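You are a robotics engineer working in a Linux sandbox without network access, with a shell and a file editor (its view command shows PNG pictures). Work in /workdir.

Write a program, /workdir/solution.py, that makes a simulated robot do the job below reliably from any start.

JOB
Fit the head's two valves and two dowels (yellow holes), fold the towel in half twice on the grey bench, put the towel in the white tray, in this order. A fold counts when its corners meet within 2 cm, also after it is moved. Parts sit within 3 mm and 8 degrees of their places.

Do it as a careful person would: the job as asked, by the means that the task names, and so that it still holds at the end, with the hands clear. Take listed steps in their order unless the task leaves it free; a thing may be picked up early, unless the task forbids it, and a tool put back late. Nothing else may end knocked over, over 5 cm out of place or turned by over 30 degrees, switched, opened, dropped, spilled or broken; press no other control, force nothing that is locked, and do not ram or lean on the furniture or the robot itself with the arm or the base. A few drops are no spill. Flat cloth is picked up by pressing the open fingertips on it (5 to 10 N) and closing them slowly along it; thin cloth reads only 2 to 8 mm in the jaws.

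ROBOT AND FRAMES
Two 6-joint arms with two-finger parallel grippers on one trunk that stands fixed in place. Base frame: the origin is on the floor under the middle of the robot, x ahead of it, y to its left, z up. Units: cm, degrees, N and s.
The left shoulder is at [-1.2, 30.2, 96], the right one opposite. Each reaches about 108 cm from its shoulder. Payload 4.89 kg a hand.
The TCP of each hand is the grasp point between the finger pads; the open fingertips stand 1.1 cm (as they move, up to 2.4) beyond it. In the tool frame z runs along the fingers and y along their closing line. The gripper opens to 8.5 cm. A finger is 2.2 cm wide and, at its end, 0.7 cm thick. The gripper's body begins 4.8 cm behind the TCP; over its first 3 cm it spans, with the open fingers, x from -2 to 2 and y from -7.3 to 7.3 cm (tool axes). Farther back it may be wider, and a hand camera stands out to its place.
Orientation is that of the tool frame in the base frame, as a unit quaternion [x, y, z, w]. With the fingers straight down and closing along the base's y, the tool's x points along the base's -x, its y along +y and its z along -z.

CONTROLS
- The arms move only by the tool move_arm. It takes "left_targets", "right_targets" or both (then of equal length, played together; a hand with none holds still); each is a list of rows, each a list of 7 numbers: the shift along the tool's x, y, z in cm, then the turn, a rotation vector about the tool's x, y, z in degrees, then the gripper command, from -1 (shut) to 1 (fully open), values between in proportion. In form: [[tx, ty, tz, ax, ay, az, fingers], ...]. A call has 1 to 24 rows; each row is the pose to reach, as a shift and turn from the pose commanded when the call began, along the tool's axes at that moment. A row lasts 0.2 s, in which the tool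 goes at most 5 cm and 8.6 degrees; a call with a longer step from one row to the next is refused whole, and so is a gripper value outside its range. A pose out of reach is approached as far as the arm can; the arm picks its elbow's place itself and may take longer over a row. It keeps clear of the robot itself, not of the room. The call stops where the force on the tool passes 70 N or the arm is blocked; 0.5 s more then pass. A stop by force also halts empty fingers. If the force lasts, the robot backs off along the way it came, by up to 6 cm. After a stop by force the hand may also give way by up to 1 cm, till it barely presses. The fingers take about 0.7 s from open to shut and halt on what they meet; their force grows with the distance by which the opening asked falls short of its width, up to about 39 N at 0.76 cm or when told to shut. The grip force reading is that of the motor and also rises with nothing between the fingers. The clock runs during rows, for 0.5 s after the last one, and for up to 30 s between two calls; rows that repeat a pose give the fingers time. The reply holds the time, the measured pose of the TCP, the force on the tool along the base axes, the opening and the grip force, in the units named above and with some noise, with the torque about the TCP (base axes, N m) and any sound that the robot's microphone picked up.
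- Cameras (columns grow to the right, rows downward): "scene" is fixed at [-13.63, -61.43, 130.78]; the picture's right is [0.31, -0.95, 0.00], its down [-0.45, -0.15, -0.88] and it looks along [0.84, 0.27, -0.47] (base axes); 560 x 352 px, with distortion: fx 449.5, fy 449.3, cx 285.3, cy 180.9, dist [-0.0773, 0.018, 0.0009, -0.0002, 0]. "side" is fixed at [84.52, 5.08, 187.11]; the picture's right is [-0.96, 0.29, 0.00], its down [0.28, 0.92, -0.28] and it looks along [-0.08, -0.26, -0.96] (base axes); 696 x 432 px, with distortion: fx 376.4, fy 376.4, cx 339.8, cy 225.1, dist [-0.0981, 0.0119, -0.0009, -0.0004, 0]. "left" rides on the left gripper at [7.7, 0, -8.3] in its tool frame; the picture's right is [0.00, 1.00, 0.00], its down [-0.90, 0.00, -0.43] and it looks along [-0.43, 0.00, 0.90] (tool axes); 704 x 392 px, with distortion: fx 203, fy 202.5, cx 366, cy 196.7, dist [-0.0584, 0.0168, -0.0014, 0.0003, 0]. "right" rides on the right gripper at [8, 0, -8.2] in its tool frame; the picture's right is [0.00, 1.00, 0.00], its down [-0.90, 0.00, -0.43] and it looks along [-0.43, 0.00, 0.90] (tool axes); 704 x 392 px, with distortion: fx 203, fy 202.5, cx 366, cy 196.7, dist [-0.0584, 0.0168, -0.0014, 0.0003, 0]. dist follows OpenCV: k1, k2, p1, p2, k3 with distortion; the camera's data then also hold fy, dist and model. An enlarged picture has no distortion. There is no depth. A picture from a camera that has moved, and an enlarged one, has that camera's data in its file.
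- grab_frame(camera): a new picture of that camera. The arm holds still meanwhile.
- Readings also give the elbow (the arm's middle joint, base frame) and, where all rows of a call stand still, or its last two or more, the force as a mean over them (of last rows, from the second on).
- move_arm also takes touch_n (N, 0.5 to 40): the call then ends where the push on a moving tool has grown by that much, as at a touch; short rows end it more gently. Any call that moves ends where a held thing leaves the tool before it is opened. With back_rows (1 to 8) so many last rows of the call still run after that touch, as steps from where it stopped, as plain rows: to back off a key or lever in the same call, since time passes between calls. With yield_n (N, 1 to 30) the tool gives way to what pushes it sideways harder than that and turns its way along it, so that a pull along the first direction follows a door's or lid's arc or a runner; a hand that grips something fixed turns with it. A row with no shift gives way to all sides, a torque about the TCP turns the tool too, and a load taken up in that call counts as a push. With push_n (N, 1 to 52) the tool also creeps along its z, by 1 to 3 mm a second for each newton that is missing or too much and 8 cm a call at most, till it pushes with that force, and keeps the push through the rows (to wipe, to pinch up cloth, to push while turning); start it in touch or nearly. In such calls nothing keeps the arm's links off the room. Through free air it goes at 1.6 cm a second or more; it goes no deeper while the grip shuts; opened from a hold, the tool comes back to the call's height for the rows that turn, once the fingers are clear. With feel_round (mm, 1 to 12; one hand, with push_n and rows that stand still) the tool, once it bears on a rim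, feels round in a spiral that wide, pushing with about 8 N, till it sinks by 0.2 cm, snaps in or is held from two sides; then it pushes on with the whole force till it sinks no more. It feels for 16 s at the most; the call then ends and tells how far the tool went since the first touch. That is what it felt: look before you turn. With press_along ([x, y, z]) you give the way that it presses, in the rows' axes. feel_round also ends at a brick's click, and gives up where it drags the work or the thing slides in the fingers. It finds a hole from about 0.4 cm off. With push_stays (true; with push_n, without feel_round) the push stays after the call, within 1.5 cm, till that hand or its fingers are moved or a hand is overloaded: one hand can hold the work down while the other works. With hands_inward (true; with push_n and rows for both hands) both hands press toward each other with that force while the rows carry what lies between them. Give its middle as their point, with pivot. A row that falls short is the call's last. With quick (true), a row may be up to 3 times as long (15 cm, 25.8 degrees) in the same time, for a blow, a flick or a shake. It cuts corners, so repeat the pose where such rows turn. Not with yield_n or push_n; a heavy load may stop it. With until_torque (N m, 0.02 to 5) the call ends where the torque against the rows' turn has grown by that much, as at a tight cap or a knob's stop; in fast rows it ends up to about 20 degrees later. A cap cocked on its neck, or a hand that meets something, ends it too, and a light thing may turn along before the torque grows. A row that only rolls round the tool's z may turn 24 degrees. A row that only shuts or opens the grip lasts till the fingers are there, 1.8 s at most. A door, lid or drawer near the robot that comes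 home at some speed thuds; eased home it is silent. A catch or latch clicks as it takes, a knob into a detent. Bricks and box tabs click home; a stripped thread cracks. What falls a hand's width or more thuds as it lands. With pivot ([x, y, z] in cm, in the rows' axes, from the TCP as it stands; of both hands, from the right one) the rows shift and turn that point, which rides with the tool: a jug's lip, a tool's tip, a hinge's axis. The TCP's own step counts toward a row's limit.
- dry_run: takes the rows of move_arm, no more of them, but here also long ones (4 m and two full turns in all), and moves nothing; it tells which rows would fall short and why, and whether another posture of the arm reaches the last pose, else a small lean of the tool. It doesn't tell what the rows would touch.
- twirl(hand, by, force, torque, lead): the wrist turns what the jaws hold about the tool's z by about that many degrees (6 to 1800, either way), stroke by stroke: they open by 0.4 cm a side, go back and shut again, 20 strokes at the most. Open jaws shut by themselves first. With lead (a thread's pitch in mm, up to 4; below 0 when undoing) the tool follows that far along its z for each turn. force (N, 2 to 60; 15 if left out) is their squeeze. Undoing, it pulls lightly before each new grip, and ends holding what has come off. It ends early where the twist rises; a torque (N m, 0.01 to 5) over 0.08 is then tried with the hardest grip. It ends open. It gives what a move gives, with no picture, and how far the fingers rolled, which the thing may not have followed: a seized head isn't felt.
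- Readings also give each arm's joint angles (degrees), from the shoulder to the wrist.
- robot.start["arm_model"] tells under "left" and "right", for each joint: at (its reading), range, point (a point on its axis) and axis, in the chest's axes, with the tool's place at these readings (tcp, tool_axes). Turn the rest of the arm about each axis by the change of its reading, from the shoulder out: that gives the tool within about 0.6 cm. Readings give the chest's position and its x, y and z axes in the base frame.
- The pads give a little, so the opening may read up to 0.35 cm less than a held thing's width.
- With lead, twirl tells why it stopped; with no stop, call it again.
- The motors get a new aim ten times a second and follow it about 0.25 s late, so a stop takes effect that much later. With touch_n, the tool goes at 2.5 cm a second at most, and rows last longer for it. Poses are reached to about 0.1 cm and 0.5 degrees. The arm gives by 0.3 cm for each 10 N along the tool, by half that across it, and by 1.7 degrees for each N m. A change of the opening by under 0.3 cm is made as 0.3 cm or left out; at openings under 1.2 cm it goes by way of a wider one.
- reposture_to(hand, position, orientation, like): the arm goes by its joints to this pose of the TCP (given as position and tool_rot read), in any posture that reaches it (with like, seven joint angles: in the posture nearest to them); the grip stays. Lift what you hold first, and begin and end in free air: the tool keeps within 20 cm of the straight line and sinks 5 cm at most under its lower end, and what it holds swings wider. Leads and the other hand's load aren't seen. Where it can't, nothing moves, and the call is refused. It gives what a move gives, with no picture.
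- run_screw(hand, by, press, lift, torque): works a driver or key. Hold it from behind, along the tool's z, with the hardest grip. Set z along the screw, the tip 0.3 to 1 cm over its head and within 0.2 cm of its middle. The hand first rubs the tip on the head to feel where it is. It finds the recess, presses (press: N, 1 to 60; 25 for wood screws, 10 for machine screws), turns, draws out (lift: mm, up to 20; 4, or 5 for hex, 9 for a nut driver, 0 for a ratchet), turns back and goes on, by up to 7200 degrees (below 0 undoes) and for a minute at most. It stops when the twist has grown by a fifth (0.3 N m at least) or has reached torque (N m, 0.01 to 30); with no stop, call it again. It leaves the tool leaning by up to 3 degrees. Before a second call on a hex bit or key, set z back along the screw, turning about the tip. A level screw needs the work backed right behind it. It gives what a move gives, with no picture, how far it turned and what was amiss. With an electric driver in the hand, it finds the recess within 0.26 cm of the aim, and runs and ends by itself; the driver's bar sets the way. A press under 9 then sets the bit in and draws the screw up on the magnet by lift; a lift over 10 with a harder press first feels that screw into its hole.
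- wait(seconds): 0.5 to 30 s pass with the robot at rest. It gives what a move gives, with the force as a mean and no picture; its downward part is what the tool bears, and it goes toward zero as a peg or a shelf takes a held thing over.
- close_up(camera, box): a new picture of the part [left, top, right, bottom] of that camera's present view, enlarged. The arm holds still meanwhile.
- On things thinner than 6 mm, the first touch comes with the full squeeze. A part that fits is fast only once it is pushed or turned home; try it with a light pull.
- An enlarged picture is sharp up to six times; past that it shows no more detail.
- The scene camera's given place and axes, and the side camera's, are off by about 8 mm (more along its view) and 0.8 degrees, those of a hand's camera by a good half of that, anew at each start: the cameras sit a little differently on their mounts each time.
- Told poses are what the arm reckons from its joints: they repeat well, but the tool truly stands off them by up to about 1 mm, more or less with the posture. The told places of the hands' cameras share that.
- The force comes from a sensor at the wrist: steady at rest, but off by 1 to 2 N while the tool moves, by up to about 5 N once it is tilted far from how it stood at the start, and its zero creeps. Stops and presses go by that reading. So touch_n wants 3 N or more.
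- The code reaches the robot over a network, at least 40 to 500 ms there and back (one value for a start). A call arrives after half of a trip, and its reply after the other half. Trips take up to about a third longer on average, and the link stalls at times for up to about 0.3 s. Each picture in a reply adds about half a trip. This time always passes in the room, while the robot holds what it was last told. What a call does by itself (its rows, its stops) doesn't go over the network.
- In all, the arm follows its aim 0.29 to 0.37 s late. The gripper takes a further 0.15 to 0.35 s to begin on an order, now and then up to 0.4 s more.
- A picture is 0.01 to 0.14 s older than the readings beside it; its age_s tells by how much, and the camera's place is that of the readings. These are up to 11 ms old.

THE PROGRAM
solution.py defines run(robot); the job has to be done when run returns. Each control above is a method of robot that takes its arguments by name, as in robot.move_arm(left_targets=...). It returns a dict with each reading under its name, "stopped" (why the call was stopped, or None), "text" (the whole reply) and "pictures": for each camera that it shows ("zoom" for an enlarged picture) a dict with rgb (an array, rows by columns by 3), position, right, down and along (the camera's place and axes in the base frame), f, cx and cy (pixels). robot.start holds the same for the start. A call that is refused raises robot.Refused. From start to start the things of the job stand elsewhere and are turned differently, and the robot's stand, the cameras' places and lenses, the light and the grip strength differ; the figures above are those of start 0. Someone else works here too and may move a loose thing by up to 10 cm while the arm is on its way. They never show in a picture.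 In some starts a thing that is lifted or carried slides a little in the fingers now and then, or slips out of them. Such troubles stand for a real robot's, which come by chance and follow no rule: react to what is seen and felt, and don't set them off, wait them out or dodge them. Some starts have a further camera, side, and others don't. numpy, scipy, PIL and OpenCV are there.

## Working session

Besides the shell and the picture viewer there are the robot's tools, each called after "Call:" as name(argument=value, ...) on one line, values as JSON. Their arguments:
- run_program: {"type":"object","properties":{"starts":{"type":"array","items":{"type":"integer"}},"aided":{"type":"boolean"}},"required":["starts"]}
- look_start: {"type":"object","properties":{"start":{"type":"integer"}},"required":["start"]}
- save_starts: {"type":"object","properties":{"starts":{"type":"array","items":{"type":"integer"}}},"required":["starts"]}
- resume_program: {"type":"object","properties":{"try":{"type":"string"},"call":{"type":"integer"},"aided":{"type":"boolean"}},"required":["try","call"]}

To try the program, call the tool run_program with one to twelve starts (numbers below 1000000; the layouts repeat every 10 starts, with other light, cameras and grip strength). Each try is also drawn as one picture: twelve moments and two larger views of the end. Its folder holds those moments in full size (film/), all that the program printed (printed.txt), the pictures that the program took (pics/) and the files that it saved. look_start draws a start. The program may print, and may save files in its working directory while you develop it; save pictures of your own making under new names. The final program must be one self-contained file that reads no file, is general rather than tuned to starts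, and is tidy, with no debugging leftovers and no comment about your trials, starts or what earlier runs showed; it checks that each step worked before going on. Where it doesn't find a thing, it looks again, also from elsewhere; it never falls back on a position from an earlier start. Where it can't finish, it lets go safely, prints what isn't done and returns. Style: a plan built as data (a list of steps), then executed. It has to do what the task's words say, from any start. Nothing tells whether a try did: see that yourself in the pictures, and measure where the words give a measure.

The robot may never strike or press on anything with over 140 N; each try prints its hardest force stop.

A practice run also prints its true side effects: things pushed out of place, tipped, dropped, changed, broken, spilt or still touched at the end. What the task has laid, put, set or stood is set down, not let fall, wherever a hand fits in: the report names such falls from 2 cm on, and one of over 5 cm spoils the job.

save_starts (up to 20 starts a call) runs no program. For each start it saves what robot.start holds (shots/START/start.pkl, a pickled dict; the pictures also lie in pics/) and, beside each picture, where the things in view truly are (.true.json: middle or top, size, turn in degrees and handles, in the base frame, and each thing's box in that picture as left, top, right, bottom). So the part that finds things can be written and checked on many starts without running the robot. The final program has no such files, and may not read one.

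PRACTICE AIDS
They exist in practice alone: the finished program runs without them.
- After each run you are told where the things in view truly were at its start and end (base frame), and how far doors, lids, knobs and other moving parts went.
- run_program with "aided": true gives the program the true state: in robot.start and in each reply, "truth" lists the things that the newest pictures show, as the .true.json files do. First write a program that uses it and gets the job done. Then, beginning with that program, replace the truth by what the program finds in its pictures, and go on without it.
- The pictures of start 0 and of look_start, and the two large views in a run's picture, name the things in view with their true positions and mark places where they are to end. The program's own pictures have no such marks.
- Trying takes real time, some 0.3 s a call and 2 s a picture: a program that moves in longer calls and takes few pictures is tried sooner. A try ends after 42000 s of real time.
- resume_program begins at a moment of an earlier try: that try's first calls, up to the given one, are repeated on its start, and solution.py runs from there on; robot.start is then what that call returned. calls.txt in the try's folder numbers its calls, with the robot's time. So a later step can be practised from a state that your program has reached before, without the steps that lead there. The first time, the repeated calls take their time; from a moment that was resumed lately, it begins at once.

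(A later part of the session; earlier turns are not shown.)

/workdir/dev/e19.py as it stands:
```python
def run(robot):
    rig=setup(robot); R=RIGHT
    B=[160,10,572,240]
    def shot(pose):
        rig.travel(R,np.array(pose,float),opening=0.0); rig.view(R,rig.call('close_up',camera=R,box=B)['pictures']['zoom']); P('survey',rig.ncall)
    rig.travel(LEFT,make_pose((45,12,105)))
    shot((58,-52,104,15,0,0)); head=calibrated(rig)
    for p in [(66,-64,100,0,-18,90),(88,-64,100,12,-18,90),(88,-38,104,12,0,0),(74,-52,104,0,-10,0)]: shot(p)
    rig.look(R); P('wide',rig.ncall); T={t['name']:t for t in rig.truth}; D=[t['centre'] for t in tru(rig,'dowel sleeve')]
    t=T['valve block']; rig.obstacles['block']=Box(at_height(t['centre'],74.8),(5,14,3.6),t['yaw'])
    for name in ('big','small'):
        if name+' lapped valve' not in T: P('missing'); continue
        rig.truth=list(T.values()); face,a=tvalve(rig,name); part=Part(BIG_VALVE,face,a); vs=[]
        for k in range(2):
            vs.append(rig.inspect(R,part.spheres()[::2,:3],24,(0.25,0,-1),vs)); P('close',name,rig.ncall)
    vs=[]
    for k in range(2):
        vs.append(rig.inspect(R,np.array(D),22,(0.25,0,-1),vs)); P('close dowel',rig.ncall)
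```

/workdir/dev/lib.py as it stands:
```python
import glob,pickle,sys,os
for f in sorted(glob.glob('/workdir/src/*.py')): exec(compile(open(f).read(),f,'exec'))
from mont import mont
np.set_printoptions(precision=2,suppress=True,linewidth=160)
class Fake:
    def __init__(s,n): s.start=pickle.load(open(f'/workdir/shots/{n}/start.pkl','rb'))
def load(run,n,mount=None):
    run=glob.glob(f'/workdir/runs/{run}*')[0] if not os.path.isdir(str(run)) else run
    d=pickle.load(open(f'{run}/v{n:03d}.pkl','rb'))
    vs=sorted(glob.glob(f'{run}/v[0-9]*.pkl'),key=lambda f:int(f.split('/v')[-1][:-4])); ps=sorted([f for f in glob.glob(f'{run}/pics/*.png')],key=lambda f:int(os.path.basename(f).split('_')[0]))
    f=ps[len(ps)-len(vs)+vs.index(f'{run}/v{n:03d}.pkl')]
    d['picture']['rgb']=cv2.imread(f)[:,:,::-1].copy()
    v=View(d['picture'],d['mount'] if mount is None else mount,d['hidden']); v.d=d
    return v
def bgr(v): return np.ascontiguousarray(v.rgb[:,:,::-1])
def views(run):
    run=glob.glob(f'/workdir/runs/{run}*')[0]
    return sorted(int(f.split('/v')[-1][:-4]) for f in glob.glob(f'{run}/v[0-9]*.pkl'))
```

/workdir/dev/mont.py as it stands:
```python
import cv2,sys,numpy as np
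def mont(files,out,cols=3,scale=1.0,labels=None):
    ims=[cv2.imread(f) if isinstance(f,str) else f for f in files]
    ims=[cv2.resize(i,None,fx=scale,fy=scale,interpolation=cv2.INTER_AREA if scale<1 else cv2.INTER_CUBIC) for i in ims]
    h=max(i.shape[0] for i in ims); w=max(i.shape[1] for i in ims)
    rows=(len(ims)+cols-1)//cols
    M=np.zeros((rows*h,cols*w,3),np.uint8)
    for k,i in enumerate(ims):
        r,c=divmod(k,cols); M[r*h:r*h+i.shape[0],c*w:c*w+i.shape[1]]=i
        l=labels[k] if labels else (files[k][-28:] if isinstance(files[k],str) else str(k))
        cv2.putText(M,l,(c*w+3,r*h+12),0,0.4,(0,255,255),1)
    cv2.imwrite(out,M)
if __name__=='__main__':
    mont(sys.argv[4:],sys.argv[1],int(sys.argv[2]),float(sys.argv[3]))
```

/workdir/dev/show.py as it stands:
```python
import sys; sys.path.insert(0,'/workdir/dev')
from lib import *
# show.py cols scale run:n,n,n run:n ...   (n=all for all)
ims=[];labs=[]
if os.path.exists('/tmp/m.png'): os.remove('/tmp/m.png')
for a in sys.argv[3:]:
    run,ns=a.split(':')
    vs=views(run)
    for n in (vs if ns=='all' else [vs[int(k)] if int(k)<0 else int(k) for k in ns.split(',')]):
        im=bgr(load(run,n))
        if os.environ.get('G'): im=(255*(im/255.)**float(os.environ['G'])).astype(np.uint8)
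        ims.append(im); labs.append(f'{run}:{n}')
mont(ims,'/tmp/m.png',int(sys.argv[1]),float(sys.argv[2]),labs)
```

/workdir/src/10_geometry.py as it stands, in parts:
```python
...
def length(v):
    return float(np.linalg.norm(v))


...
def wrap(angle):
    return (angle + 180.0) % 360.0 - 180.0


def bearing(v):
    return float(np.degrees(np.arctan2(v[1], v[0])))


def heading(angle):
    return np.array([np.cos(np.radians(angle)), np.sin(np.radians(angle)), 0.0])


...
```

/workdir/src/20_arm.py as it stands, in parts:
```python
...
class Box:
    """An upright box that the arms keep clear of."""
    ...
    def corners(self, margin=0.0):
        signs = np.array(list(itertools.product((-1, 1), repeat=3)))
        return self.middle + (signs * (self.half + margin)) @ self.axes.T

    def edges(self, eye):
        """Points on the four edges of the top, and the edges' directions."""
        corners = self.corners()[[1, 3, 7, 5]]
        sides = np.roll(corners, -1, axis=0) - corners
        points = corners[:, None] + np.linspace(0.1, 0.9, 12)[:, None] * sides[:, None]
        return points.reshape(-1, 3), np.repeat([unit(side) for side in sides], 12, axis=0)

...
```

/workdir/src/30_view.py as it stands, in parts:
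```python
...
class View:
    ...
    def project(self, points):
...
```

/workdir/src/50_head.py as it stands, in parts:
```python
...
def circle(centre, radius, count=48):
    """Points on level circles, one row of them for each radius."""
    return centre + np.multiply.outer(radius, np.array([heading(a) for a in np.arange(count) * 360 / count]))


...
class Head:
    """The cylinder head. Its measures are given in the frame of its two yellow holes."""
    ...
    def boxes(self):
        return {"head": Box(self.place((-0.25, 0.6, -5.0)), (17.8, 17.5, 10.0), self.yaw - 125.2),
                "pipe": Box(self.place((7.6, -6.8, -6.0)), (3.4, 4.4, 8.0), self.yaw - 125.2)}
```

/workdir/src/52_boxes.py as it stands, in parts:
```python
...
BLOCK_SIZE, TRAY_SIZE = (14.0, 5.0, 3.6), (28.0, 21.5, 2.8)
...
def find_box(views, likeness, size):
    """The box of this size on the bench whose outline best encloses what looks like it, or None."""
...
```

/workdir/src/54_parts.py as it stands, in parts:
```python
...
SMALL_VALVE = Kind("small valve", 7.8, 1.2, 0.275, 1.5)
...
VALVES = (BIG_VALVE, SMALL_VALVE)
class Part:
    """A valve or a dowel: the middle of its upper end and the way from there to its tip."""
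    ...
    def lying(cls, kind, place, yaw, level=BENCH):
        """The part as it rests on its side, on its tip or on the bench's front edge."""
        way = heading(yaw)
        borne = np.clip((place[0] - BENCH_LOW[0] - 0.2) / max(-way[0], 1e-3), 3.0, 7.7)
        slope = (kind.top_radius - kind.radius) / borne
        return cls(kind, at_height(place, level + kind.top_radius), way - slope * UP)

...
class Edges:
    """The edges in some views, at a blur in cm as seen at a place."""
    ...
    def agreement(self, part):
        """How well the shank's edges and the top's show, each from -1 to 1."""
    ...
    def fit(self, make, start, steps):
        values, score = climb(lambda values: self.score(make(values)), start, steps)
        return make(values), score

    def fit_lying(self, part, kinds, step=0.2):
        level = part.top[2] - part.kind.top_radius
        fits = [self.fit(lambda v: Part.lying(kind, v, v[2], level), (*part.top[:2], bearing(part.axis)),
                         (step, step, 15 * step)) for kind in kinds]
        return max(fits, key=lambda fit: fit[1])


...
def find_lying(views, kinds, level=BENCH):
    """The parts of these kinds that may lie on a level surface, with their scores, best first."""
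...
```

View /workdir/start0/pics/000_side.png

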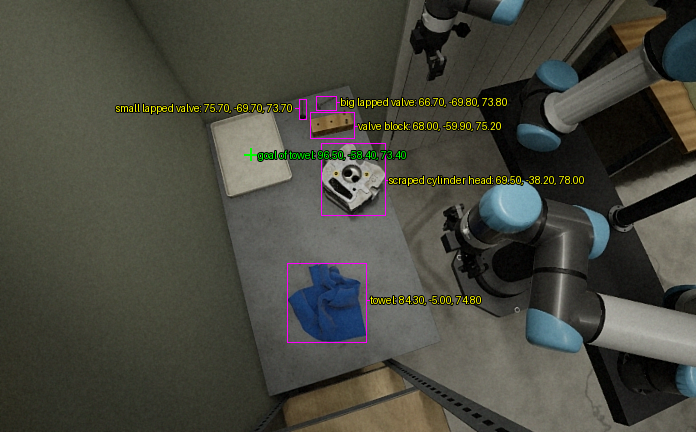

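```bash
cd /workdir && python3 dev/show.py 3 0.7 023_start11:3,15,17,19,21,24 && python3 -c "
import cv2;print(cv2.imread('/tmp/m.png').shape)"; ls runs/023_start11/pics; python3 -c "
import cv2,glob
for f in sorted(glob.glob('/workdir/runs/023_start11/pics/*.png')): print(f[-16:],cv2.imread(f).shape)"
```

```text
000_left.json
000_left.png
000_right.json
000_right.png
000_scene.json
000_scene.png
000_side.json
000_side.png
003_zoom.json
003_zoom.png
006_zoom.json
006_zoom.png
008_zoom.json
008_zoom.png
010_zoom.json
010_zoom.png
013_zoom.json
013_zoom.png
015_zoom.json
015_zoom.png
020_zoom.json
020_zoom.png
022_zoom.json
022_zoom.png
025_zoom.json
025_zoom.png
027_zoom.json
027_zoom.png
028_right.json
028_right.png
030_zoom.json
030_zoom.png
033_zoom.json
033_zoom.png
035_zoom.json
035_zoom.png
038_zoom.json
038_zoom.png
040_zoom.json
040_zoom.png
042_zoom.json
042_zoom.png
ics/000_left.png (392, 704, 3)
cs/000_right.png (392, 704, 3)
cs/000_scene.png (352, 560, 3)
ics/000_side.png (432, 696, 3)
ics/003_zoom.png (390, 704, 3)
ics/006_zoom.png (390, 704, 3)
ics/008_zoom.png (390, 704, 3)
ics/010_zoom.png (390, 704, 3)
ics/013_zoom.png (390, 704, 3)
ics/015_zoom.png (390, 704, 3)
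ics/020_zoom.png (390, 704, 3)
ics/022_zoom.png (390, 704, 3)
ics/025_zoom.png (390, 704, 3)
ics/027_zoom.png (390, 704, 3)
cs/028_right.png (392, 704, 3)
ics/030_zoom.png (390, 704, 3)
ics/033_zoom.png (390, 704, 3)
ics/035_zoom.png (390, 704, 3)
ics/038_zoom.png (390, 704, 3)
ics/040_zoom.png (390, 704, 3)
ics/042_zoom.png (390, 704, 3)Traceback (most recent call last):
  File "/workdir/dev/show.py", line 10, in <module>
    im=bgr(load(run,n))
           ~~~~^^^^^^^
  File "/workdir/dev/lib.py", line 9, in load
    d=pickle.load(open(f'{run}/v{n:03d}.pkl','rb'))
                  ~~~~^^^^^^^^^^^^^^^^^^^^^^^^^^^^
FileNotFoundError: [Errno 2] No such file or directory: '/workdir/runs/023_start11/v015.pkl'
```

View /tmp/m.png

```text
The path /tmp/m.png does not exist. Please provide a valid path.
```

```bash
cd /workdir && cat > dev/d23.py <<'EOF'
import sys,re,time; sys.path.insert(0,'/workdir/dev')
from lib import *
def data(s):
    run=f'023_start{s}'; L=open(f'/workdir/runs/{run}/printed.txt').read().split('\n')
    h=[l for l in L if l.startswith('head')][0]
    holes=np.array(eval(re.search(r'\[\[.*\]\]',h).group(0))); mount=np.array(eval(h[h.rindex('['):]))
    g=lambda k:[load(run,int(l.split()[-1]),mount) for l in L if l.startswith(k)]
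    w=g('wide')[0]
    T={t['name']:t for t in w.d['truth']}; D=[t for t in w.d['truth'] if t['name']=='dowel sleeve']
    return dict(head=Head(holes),mount=mount,survey=g('survey'),big=g('close big'),small=g('close small'),dowel=g('close dowel'),T=T,D=D)
EOF
cat > /tmp/b.py <<'EOF'
import sys; sys.path.insert(0,'/workdir/dev')
from d23 import *
d=data(11)
mont([bgr(v) for v in d['survey']+d['big']+d['small']+d['dowel']],'/tmp/m.png',3,0.75,['']*20)
EOF
python3 /tmp/b.py
```

```text
(no output)
```

View /tmp/m.png

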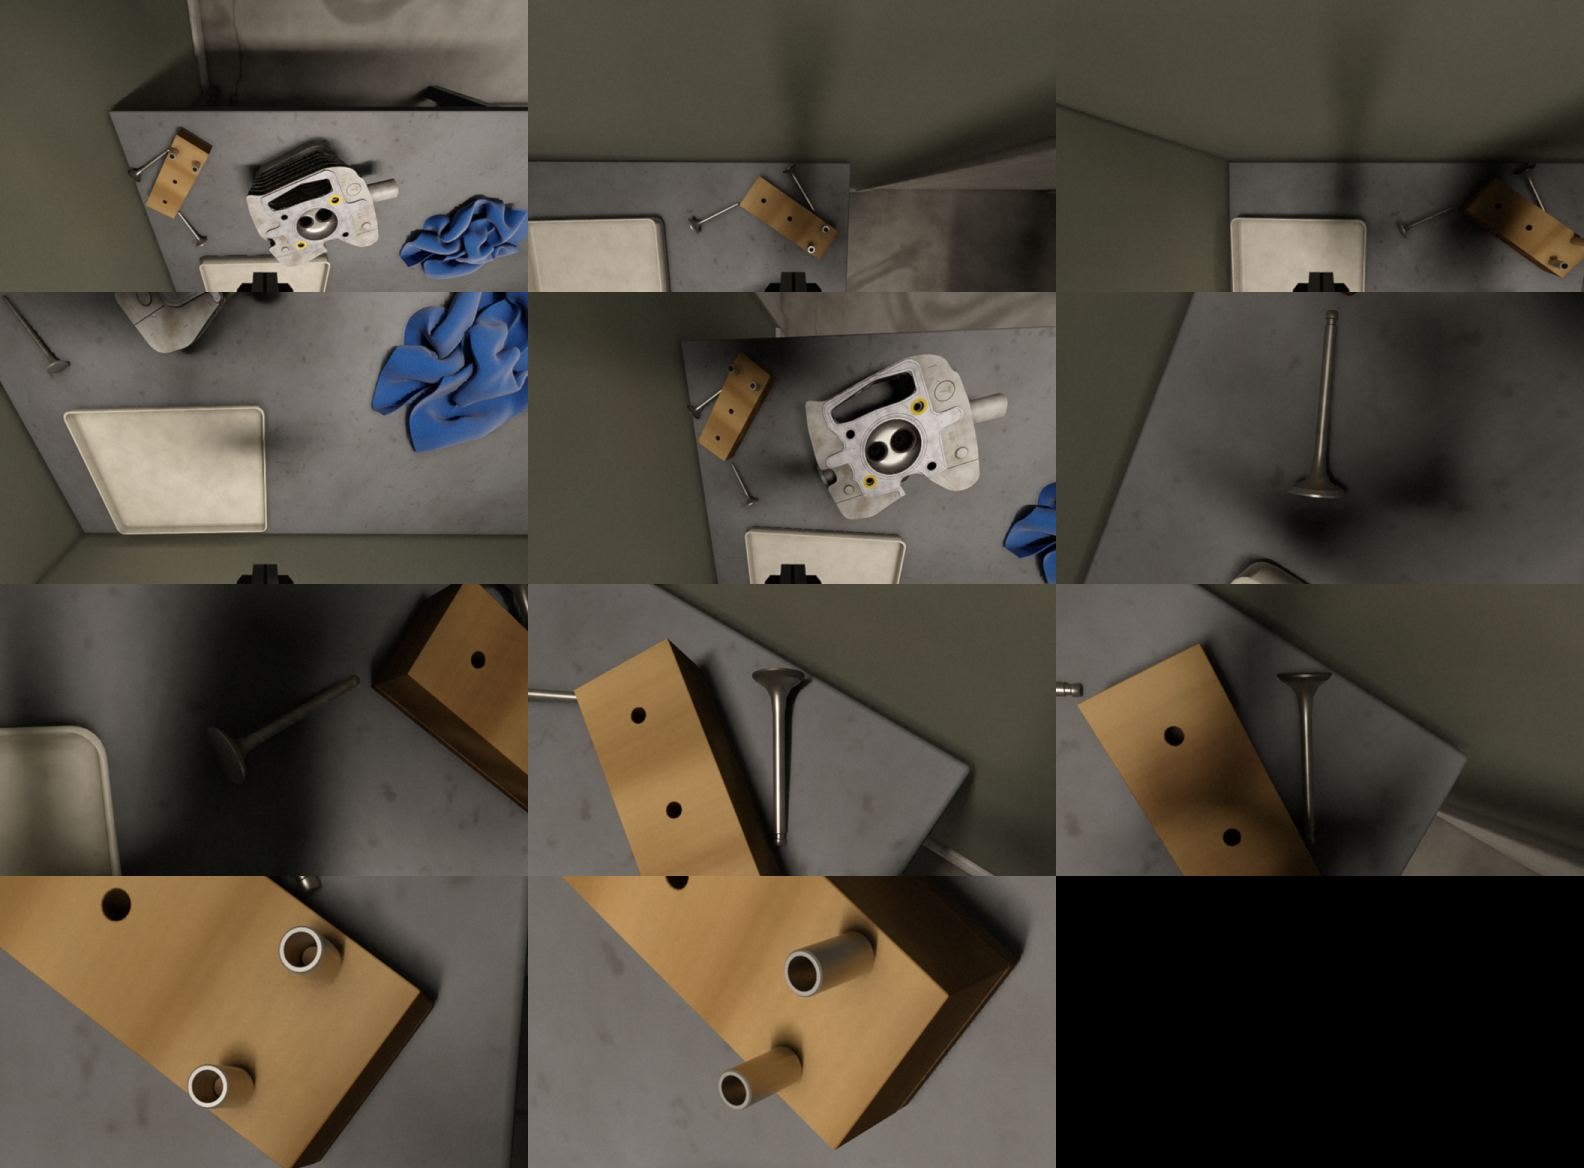

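```bash
cd /workdir && cat > /tmp/a.py <<'EOF'
import sys,time; sys.path.insert(0,'/workdir/dev')
from d23 import *
for s in range(10,20):
    d=data(s); head=d['head']; vs=d['survey']; T=d['T']
    for v in vs: v.hidden=list(v.hidden)+[b.corners() for b in head.boxes().values()]
    t0=time.time()
    b=find_box(vs,woodness,BLOCK_SIZE); tr=find_box(vs,whiteness,TRAY_SIZE); t1=time.time()
    print(s,'block',(b.middle-T['valve block']['centre'])[:2],round((b.yaw-T['valve block']['yaw'])%180-90,1),'tray',(tr.middle-T['white tray'].get('top',T['white tray'].get('centre')))[:2],round((tr.yaw-T['white tray']['yaw']+90)%180-90,1),round(t1-t0,1),end='')
    tw=Box(T['towel']['centre'],(28,28,6))
    for v in vs: v.hidden+=[b.corners(0.1),tr.corners(0.1),tw.corners()]
    f=find_lying(vs,VALVES); print('  t',round(time.time()-t1,1))
    for p,sc in f[:3]:
        t=min((T[k] for k in ('big lapped valve','small lapped valve') if k in T),key=lambda t:length(p.middle-t['centre']))
        print('    %.2f'%sc,p.kind.name[:3],t['name'][:3],p.middle-t['centre'],round(wrap(bearing(p.axis)-t['yaw']-90)))
EOF
python3 /tmp/a.py
```

```text
10 block [-0.02 -0.05] 0.0 tray [0.89 0.08] -2.4 0.4  t 4.5
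    0.60 sma sma [ 0.01 -0.06  0.03] 1
    0.49 sma big [-0.   -0.16 -0.07] -1
    0.34 sma sma [10.73 21.55  0.03] 19
11 block [-0.02  0.04] -0.2 tray [0.82 0.11] -2.0 0.4  t 4.4
    0.50 sma big [-0.34  0.26 -0.07] -3
    0.48 sma sma [-0.04  0.12  0.03] 29
    0.32 sma big [27.83 -7.64 -0.07] -19
12 block [ 0.09 -0.14] -0.1 tray [ 1.19 -0.14] 0.6 0.3  t 4.3
    0.46 big sma [ 0.15 -0.08 -0.  ] 2
    0.44 sma big [-0.03 -0.29 -0.07] -1
    0.33 big big [24.71 -7.12  0.04] 140
13 block [0.11 0.  ] -0.2 tray [0.66 0.19] 2.5 0.3  t 4.7
    0.59 sma sma [-0.   -0.01  0.03] -30
    0.47 sma big [ 0.25 -0.05 -0.07] -12
    0.36 big big [31.99  4.16  0.04] 148
14 block [-0.02  0.14] 2.0 tray [ 0.93 -0.1 ] -0.4 0.3  t 4.1
    0.62 sma sma [ 0.01 -0.01  0.03] 0
    0.50 big big [0.03 0.11 0.04] 0
    0.33 sma big [27.71 -4.8  -0.07] -29
15 block [-0.16 -0.04] 0.3 tray [0.46 0.17] -0.1 0.3  t 4.4
    0.70 sma sma [-0.23 -0.08  0.03] 0
    0.62 sma big [-0.09 -0.12 -0.07] 0
    0.34 sma sma [13.27 -5.96  0.03] -79
16 block [ 0.1  -0.15] -0.8 tray [0.49 0.09] 0.0 0.4  t 4.5
    0.59 big big [-0.06 -0.08  0.04] 1
    0.51 sma sma [0.19 0.16 0.03] -6
    0.32 big big [ 29.6  -15.29   0.04] 178
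17 block [0.01 0.  ] 0.1 tray [ 0.53 -0.02] -1.6 0.3  t 4.4
    0.53 sma sma [-0.22  0.01  0.03] 2
    0.52 sma big [-0.18 -0.08 -0.07] -1
    0.29 sma big [ 23.1  -12.66  -0.07] 97
18 block [ 0.04 -0.07] 0.0 tray [0.96 0.14] 1.6 0.3  t 4.5
    0.59 sma sma [ 0.16 -0.16 -0.06] 3
    0.55 sma big [ 0.1   0.04 -0.07] -2
    0.38 sma big [22.85  9.33 -0.07] -125
19 block [-0.04 -0.12] -0.6 tray [0.6  0.03] -0.5 0.4  t 4.9
    0.56 sma sma [-0.04 -0.07  0.03] -4
    0.46 big big [-0.11 -0.16  0.04] 0
    0.37 sma sma [26.53  2.22  0.03] -80
```

```bash
cd /workdir && cat > /tmp/c.py <<'EOF'
import sys,time; sys.path.insert(0,'/workdir/dev')
from d23 import *
ims=[]
for s in range(10,20):
    d=data(s); T=d['T']
    for name in ('big','small'):
        vs=d[name]; t=T[name+' lapped valve']
        c=np.array(t['centre'])
        e=Edges(vs,c,0.1)
        best=max((e.fit_lying(Part.lying(SMALL_VALVE,c-3.9*heading(t['yaw']+90+a),t['yaw']+90+a),VALVES) for a in (-30,-15,0,15,30)),key=lambda f:f[1])
        out=[]
        for blur in (0.05,0.025):
            e=Edges(vs,c,blur)
            fs=[e.fit_lying(best[0],[k],0.1) for k in VALVES]
            best=max(fs,key=lambda f:f[1]); p=best[0]
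            q,sc=e.fit(lambda v: Part.lying(p.kind._replace(top_radius=v[3]),v,v[2]),(*p.top[:2],bearing(p.axis),1.3),(0.05,0.05,0.5,0.1))
            out+=['|',np.array([f[1] for f in fs]),np.array([e.agreement(f[0])[1] for f in fs]),round(q.kind.top_radius,2)]
        print(s,name[:3],*out,p.middle-c)
        v=vs[0]; im=bgr(v)
        for u in v.project(p.edges(v.place)[0]): cv2.circle(im,tuple(np.round(u).astype(int)),1,(0,255,0),-1)
        u=v.project(p.top).astype(int); im=cv2.copyMakeBorder(im,80,80,80,80,0)[u[1]:u[1]+160,u[0]:u[0]+160]
        ims.append((255*(im/255.)**0.6).astype(np.uint8))
mont(ims,'/tmp/m.png',5,2,['']*20)
EOF
python3 /tmp/c.py
```

```text
10 big | [0.63 0.57] [0.6 0.5] 1.38 | [0.57 0.48] [0.54 0.42] 1.37 [0.03 0.03 0.04]
10 sma | [0.47 0.6 ] [0.34 0.53] 1.16 | [0.42 0.62] [0.36 0.57] 1.18 [0.01 0.05 0.03]
11 big | [0.57 0.55] [0.49 0.48] 1.35 | [0.55 0.48] [0.48 0.41] 1.36 [0.01 0.04 0.04]
11 sma | [0.47 0.61] [0.43 0.59] 1.13 | [0.44 0.61] [0.37 0.59] 1.15 [-0.03 -0.02  0.03]
12 big | [0.47 0.47] [0.44 0.46] 1.39 | [0.44 0.4 ] [0.42 0.38] 1.4 [ 0.02 -0.06  0.04]
12 sma | [0.49 0.67] [0.41 0.65] 1.14 | [0.43 0.65] [0.34 0.65] 1.15 [ 0.04 -0.1  -0.05]
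13 big | [0.65 0.54] [0.62 0.49] 1.38 | [0.63 0.47] [0.61 0.39] 1.36 [-0.05 -0.02  0.04]
13 sma | [0.42 0.51] [0.31 0.42] 1.12 | [0.43 0.54] [0.36 0.45] 1.16 [0.07 0.06 0.03]
14 big | [0.51 0.49] [0.44 0.41] 1.33 | [0.47 0.43] [0.41 0.35] 1.36 [-0.2  -0.01  0.04]
14 sma | [0.48 0.59] [0.36 0.52] 1.16 | [0.46 0.56] [0.37 0.49] 1.17 [-0.04  0.06  0.03]
15 big | [0.63 0.49] [0.56 0.37] 1.36 | [0.63 0.44] [0.57 0.3 ] 1.37 [-0.03  0.07  0.04]
15 sma | [0.33 0.65] [0.2  0.58] 0.85 | [0.53 0.66] [0.44 0.62] 1.2 [-0.12 -0.06  0.03]
16 big | [0.63 0.52] [0.61 0.49] 1.36 | [0.59 0.37] [0.55 0.25] 1.36 [0.07 0.02 0.04]
16 sma | [0.3  0.59] [0.15 0.54] 1.19 | [0.29 0.57] [0.15 0.54] 1.19 [-0.07 -0.04  0.03]
17 big | [0.5  0.54] [0.44 0.48] 1.19 | [0.43 0.5 ] [0.4  0.46] 1.3 [-0.14  0.01 -0.07]
17 sma | [0.51 0.63] [0.45 0.61] 1.13 | [0.46 0.64] [0.42 0.61] 1.17 [-0.06  0.04  0.03]
18 big | [0.58 0.5 ] [0.52 0.46] 1.39 | [0.53 0.51] [0.47 0.41] 1.4 [-0.06  0.09  0.04]
18 sma | [0.47 0.52] [0.46 0.48] 1.14 | [0.37 0.48] [0.33 0.44] 1.19 [ 0.03 -0.02 -0.1 ]
19 big | [0.64 0.43] [0.65 0.32] 1.38 | [0.62 0.42] [0.64 0.31] 1.35 [-0.04 -0.11  0.04]
19 sma | [0.41 0.52] [0.37 0.52] 1.19 | [0.36 0.42] [0.37 0.48] 1.19 [-0.   -0.04  0.03]
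```

View /tmp/m.png

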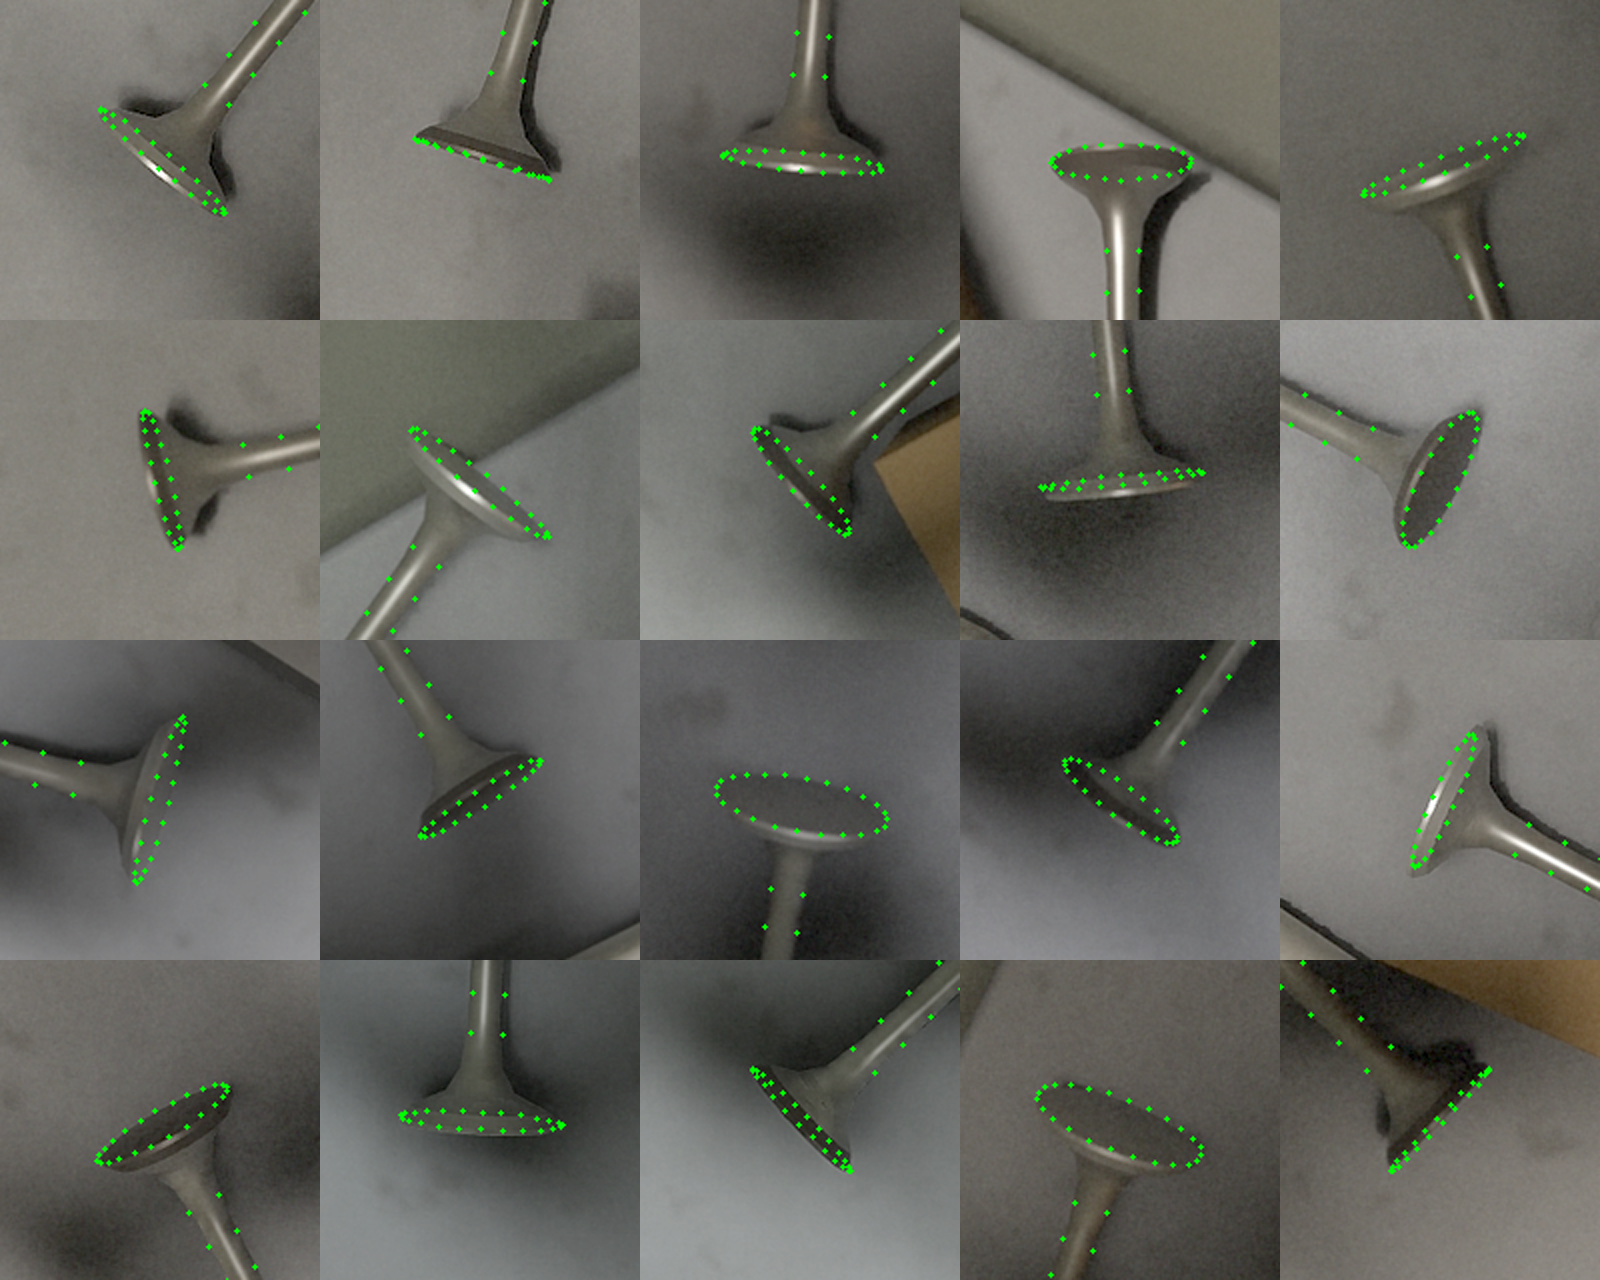

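```bash
cd /workdir && G=0.7 python3 dev/show.py 4 0.8 022_start5:all; cut -c1-200 runs/022_start5/printed.txt | tail -22; grep -h -i -A12 dowel shots/0/pics/*right*.true.json shots/0/pics/*scene*.true.json | tr -d ' \n' | cut -c1-900
```

```text
big [60.9, -47.3, 73.8] -162.0 82
[60.63, -46.4, 73.85, 20.7, -22.2, -77.72] 0.09
 4 22.5 [60.68, -46.37, 73.94, 21.06, -22.12, -77.54] F [0.8, -1.1, 0.0] o 1.99 0.0
 7 25.7 [60.76, -46.46, 73.77, 21.06, -22.12, -77.54] F [0.8, -1.1, -0.1] o 0.79 0.1
shut 8 27.3 [60.76, -46.46, 73.77, 21.06, -22.12, -77.54] F [0.8, -0.8, -0.4] o 0.53 32.5
big [60.9, -47.3, 73.8] -162.0 82
big [60.9, -47.2, 77.8] -162.0 82
 11 29.0 [60.78, -46.48, 77.77, 21.06, -22.12, -77.54] F [0.3, -1.0, -0.9] o 0.53 32.8
   16 39.2 over [0.04, 0.0, 6.01] [-0.1, -1.1, -0.9] [75.6, -48.9, 88.9] 1
   18 42.4 near [-0.02, -0.03, 0.53] [0.5, -1.4, -0.9] [75.6, -48.9, 83.4] 1
stopped in row 7 (right hand): the force on the tool changed by as much as was asked; the commanded pose now lies on the row's line, as far along as the tool got
   20 44.5 touch [0.0, 0.03, -0.01] [0.4, -1.3, 0.2] [75.6, -48.9, 82.9] 1
   [21] stopped in row 3 (right hand): it sank and bears again, or is held from two sides; the commanded pose is now the measured one {'the right tool went since the first touch': [0.18, -0.09, -1.66]
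   22 50.5 felt [0.16, -0.0, -1.72] [-0.4, -1.0, -0.1] [75.7, -49.0, 81.2] 2
   24 51.8 loose [0.15, -0.06, -1.59] [-1.1, -3.2, 1.7] [75.7, -48.9, 80.7] 2
   26 53.6 open [0.19, -0.17, -1.34] [-3.6, -5.9, 7.6] [76.2, -48.4, 80.9] 3
   28 54.9 away [0.21, -0.07, 4.39] [1.1, -0.9, -0.7] [78.1, -47.2, 80.9] 3
{"time_s":0.0,"things":[{"name":"scrapedcylinderhead","centre":[69.5,-38.2,78.0],"size":[17.8,21.5,10.0],"yaw":-144.0,"tilt":0,"foot_top_z":[73.0,83.0],"box":[394,226,489,308]},{"name":"biglappedvalve","centre":[66.7,-69.8,73.8],"size":[2.8,2.8,7.8],"yaw":112.0,"tilt":82,"foot_top_z":[71.9,75.7],"box":[298,235,314,261]},{"name":"smalllappedvalve","centre":[75.7,-69.7,73.7],"size":[2.4,2.4,7.8],"yaw":166.0,"tilt":83,"foot_top_z":[72.1,75.4],"box":[292,266,324,280]},{"name":"dowelsleeve","centre":[63.4,-57.9,77.6],"size":[0.9,0.9,2.0],"yaw":-94.0,"tilt":0,"foot_top_z":[76.6,78.6],"box":[347,239,352,248]},{"name":"dowelsleeve","centre":[63.1,-61.3,77.6],"size":[0.9,0.9,2.0],"yaw":-94.0,"tilt":0,"foot_top_z":[76.6,78.6],"box":[331,238,337,247]},{"name":"towel","centre":[84.3,-5.0,74.8],"corners":[[78.0,8.6,73.1],[75.6,-7.4,74.5],[88.3,-15.6,73.1],[94.9,1.8,73.5]],"top_z":78.8,"own_corners":[
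```

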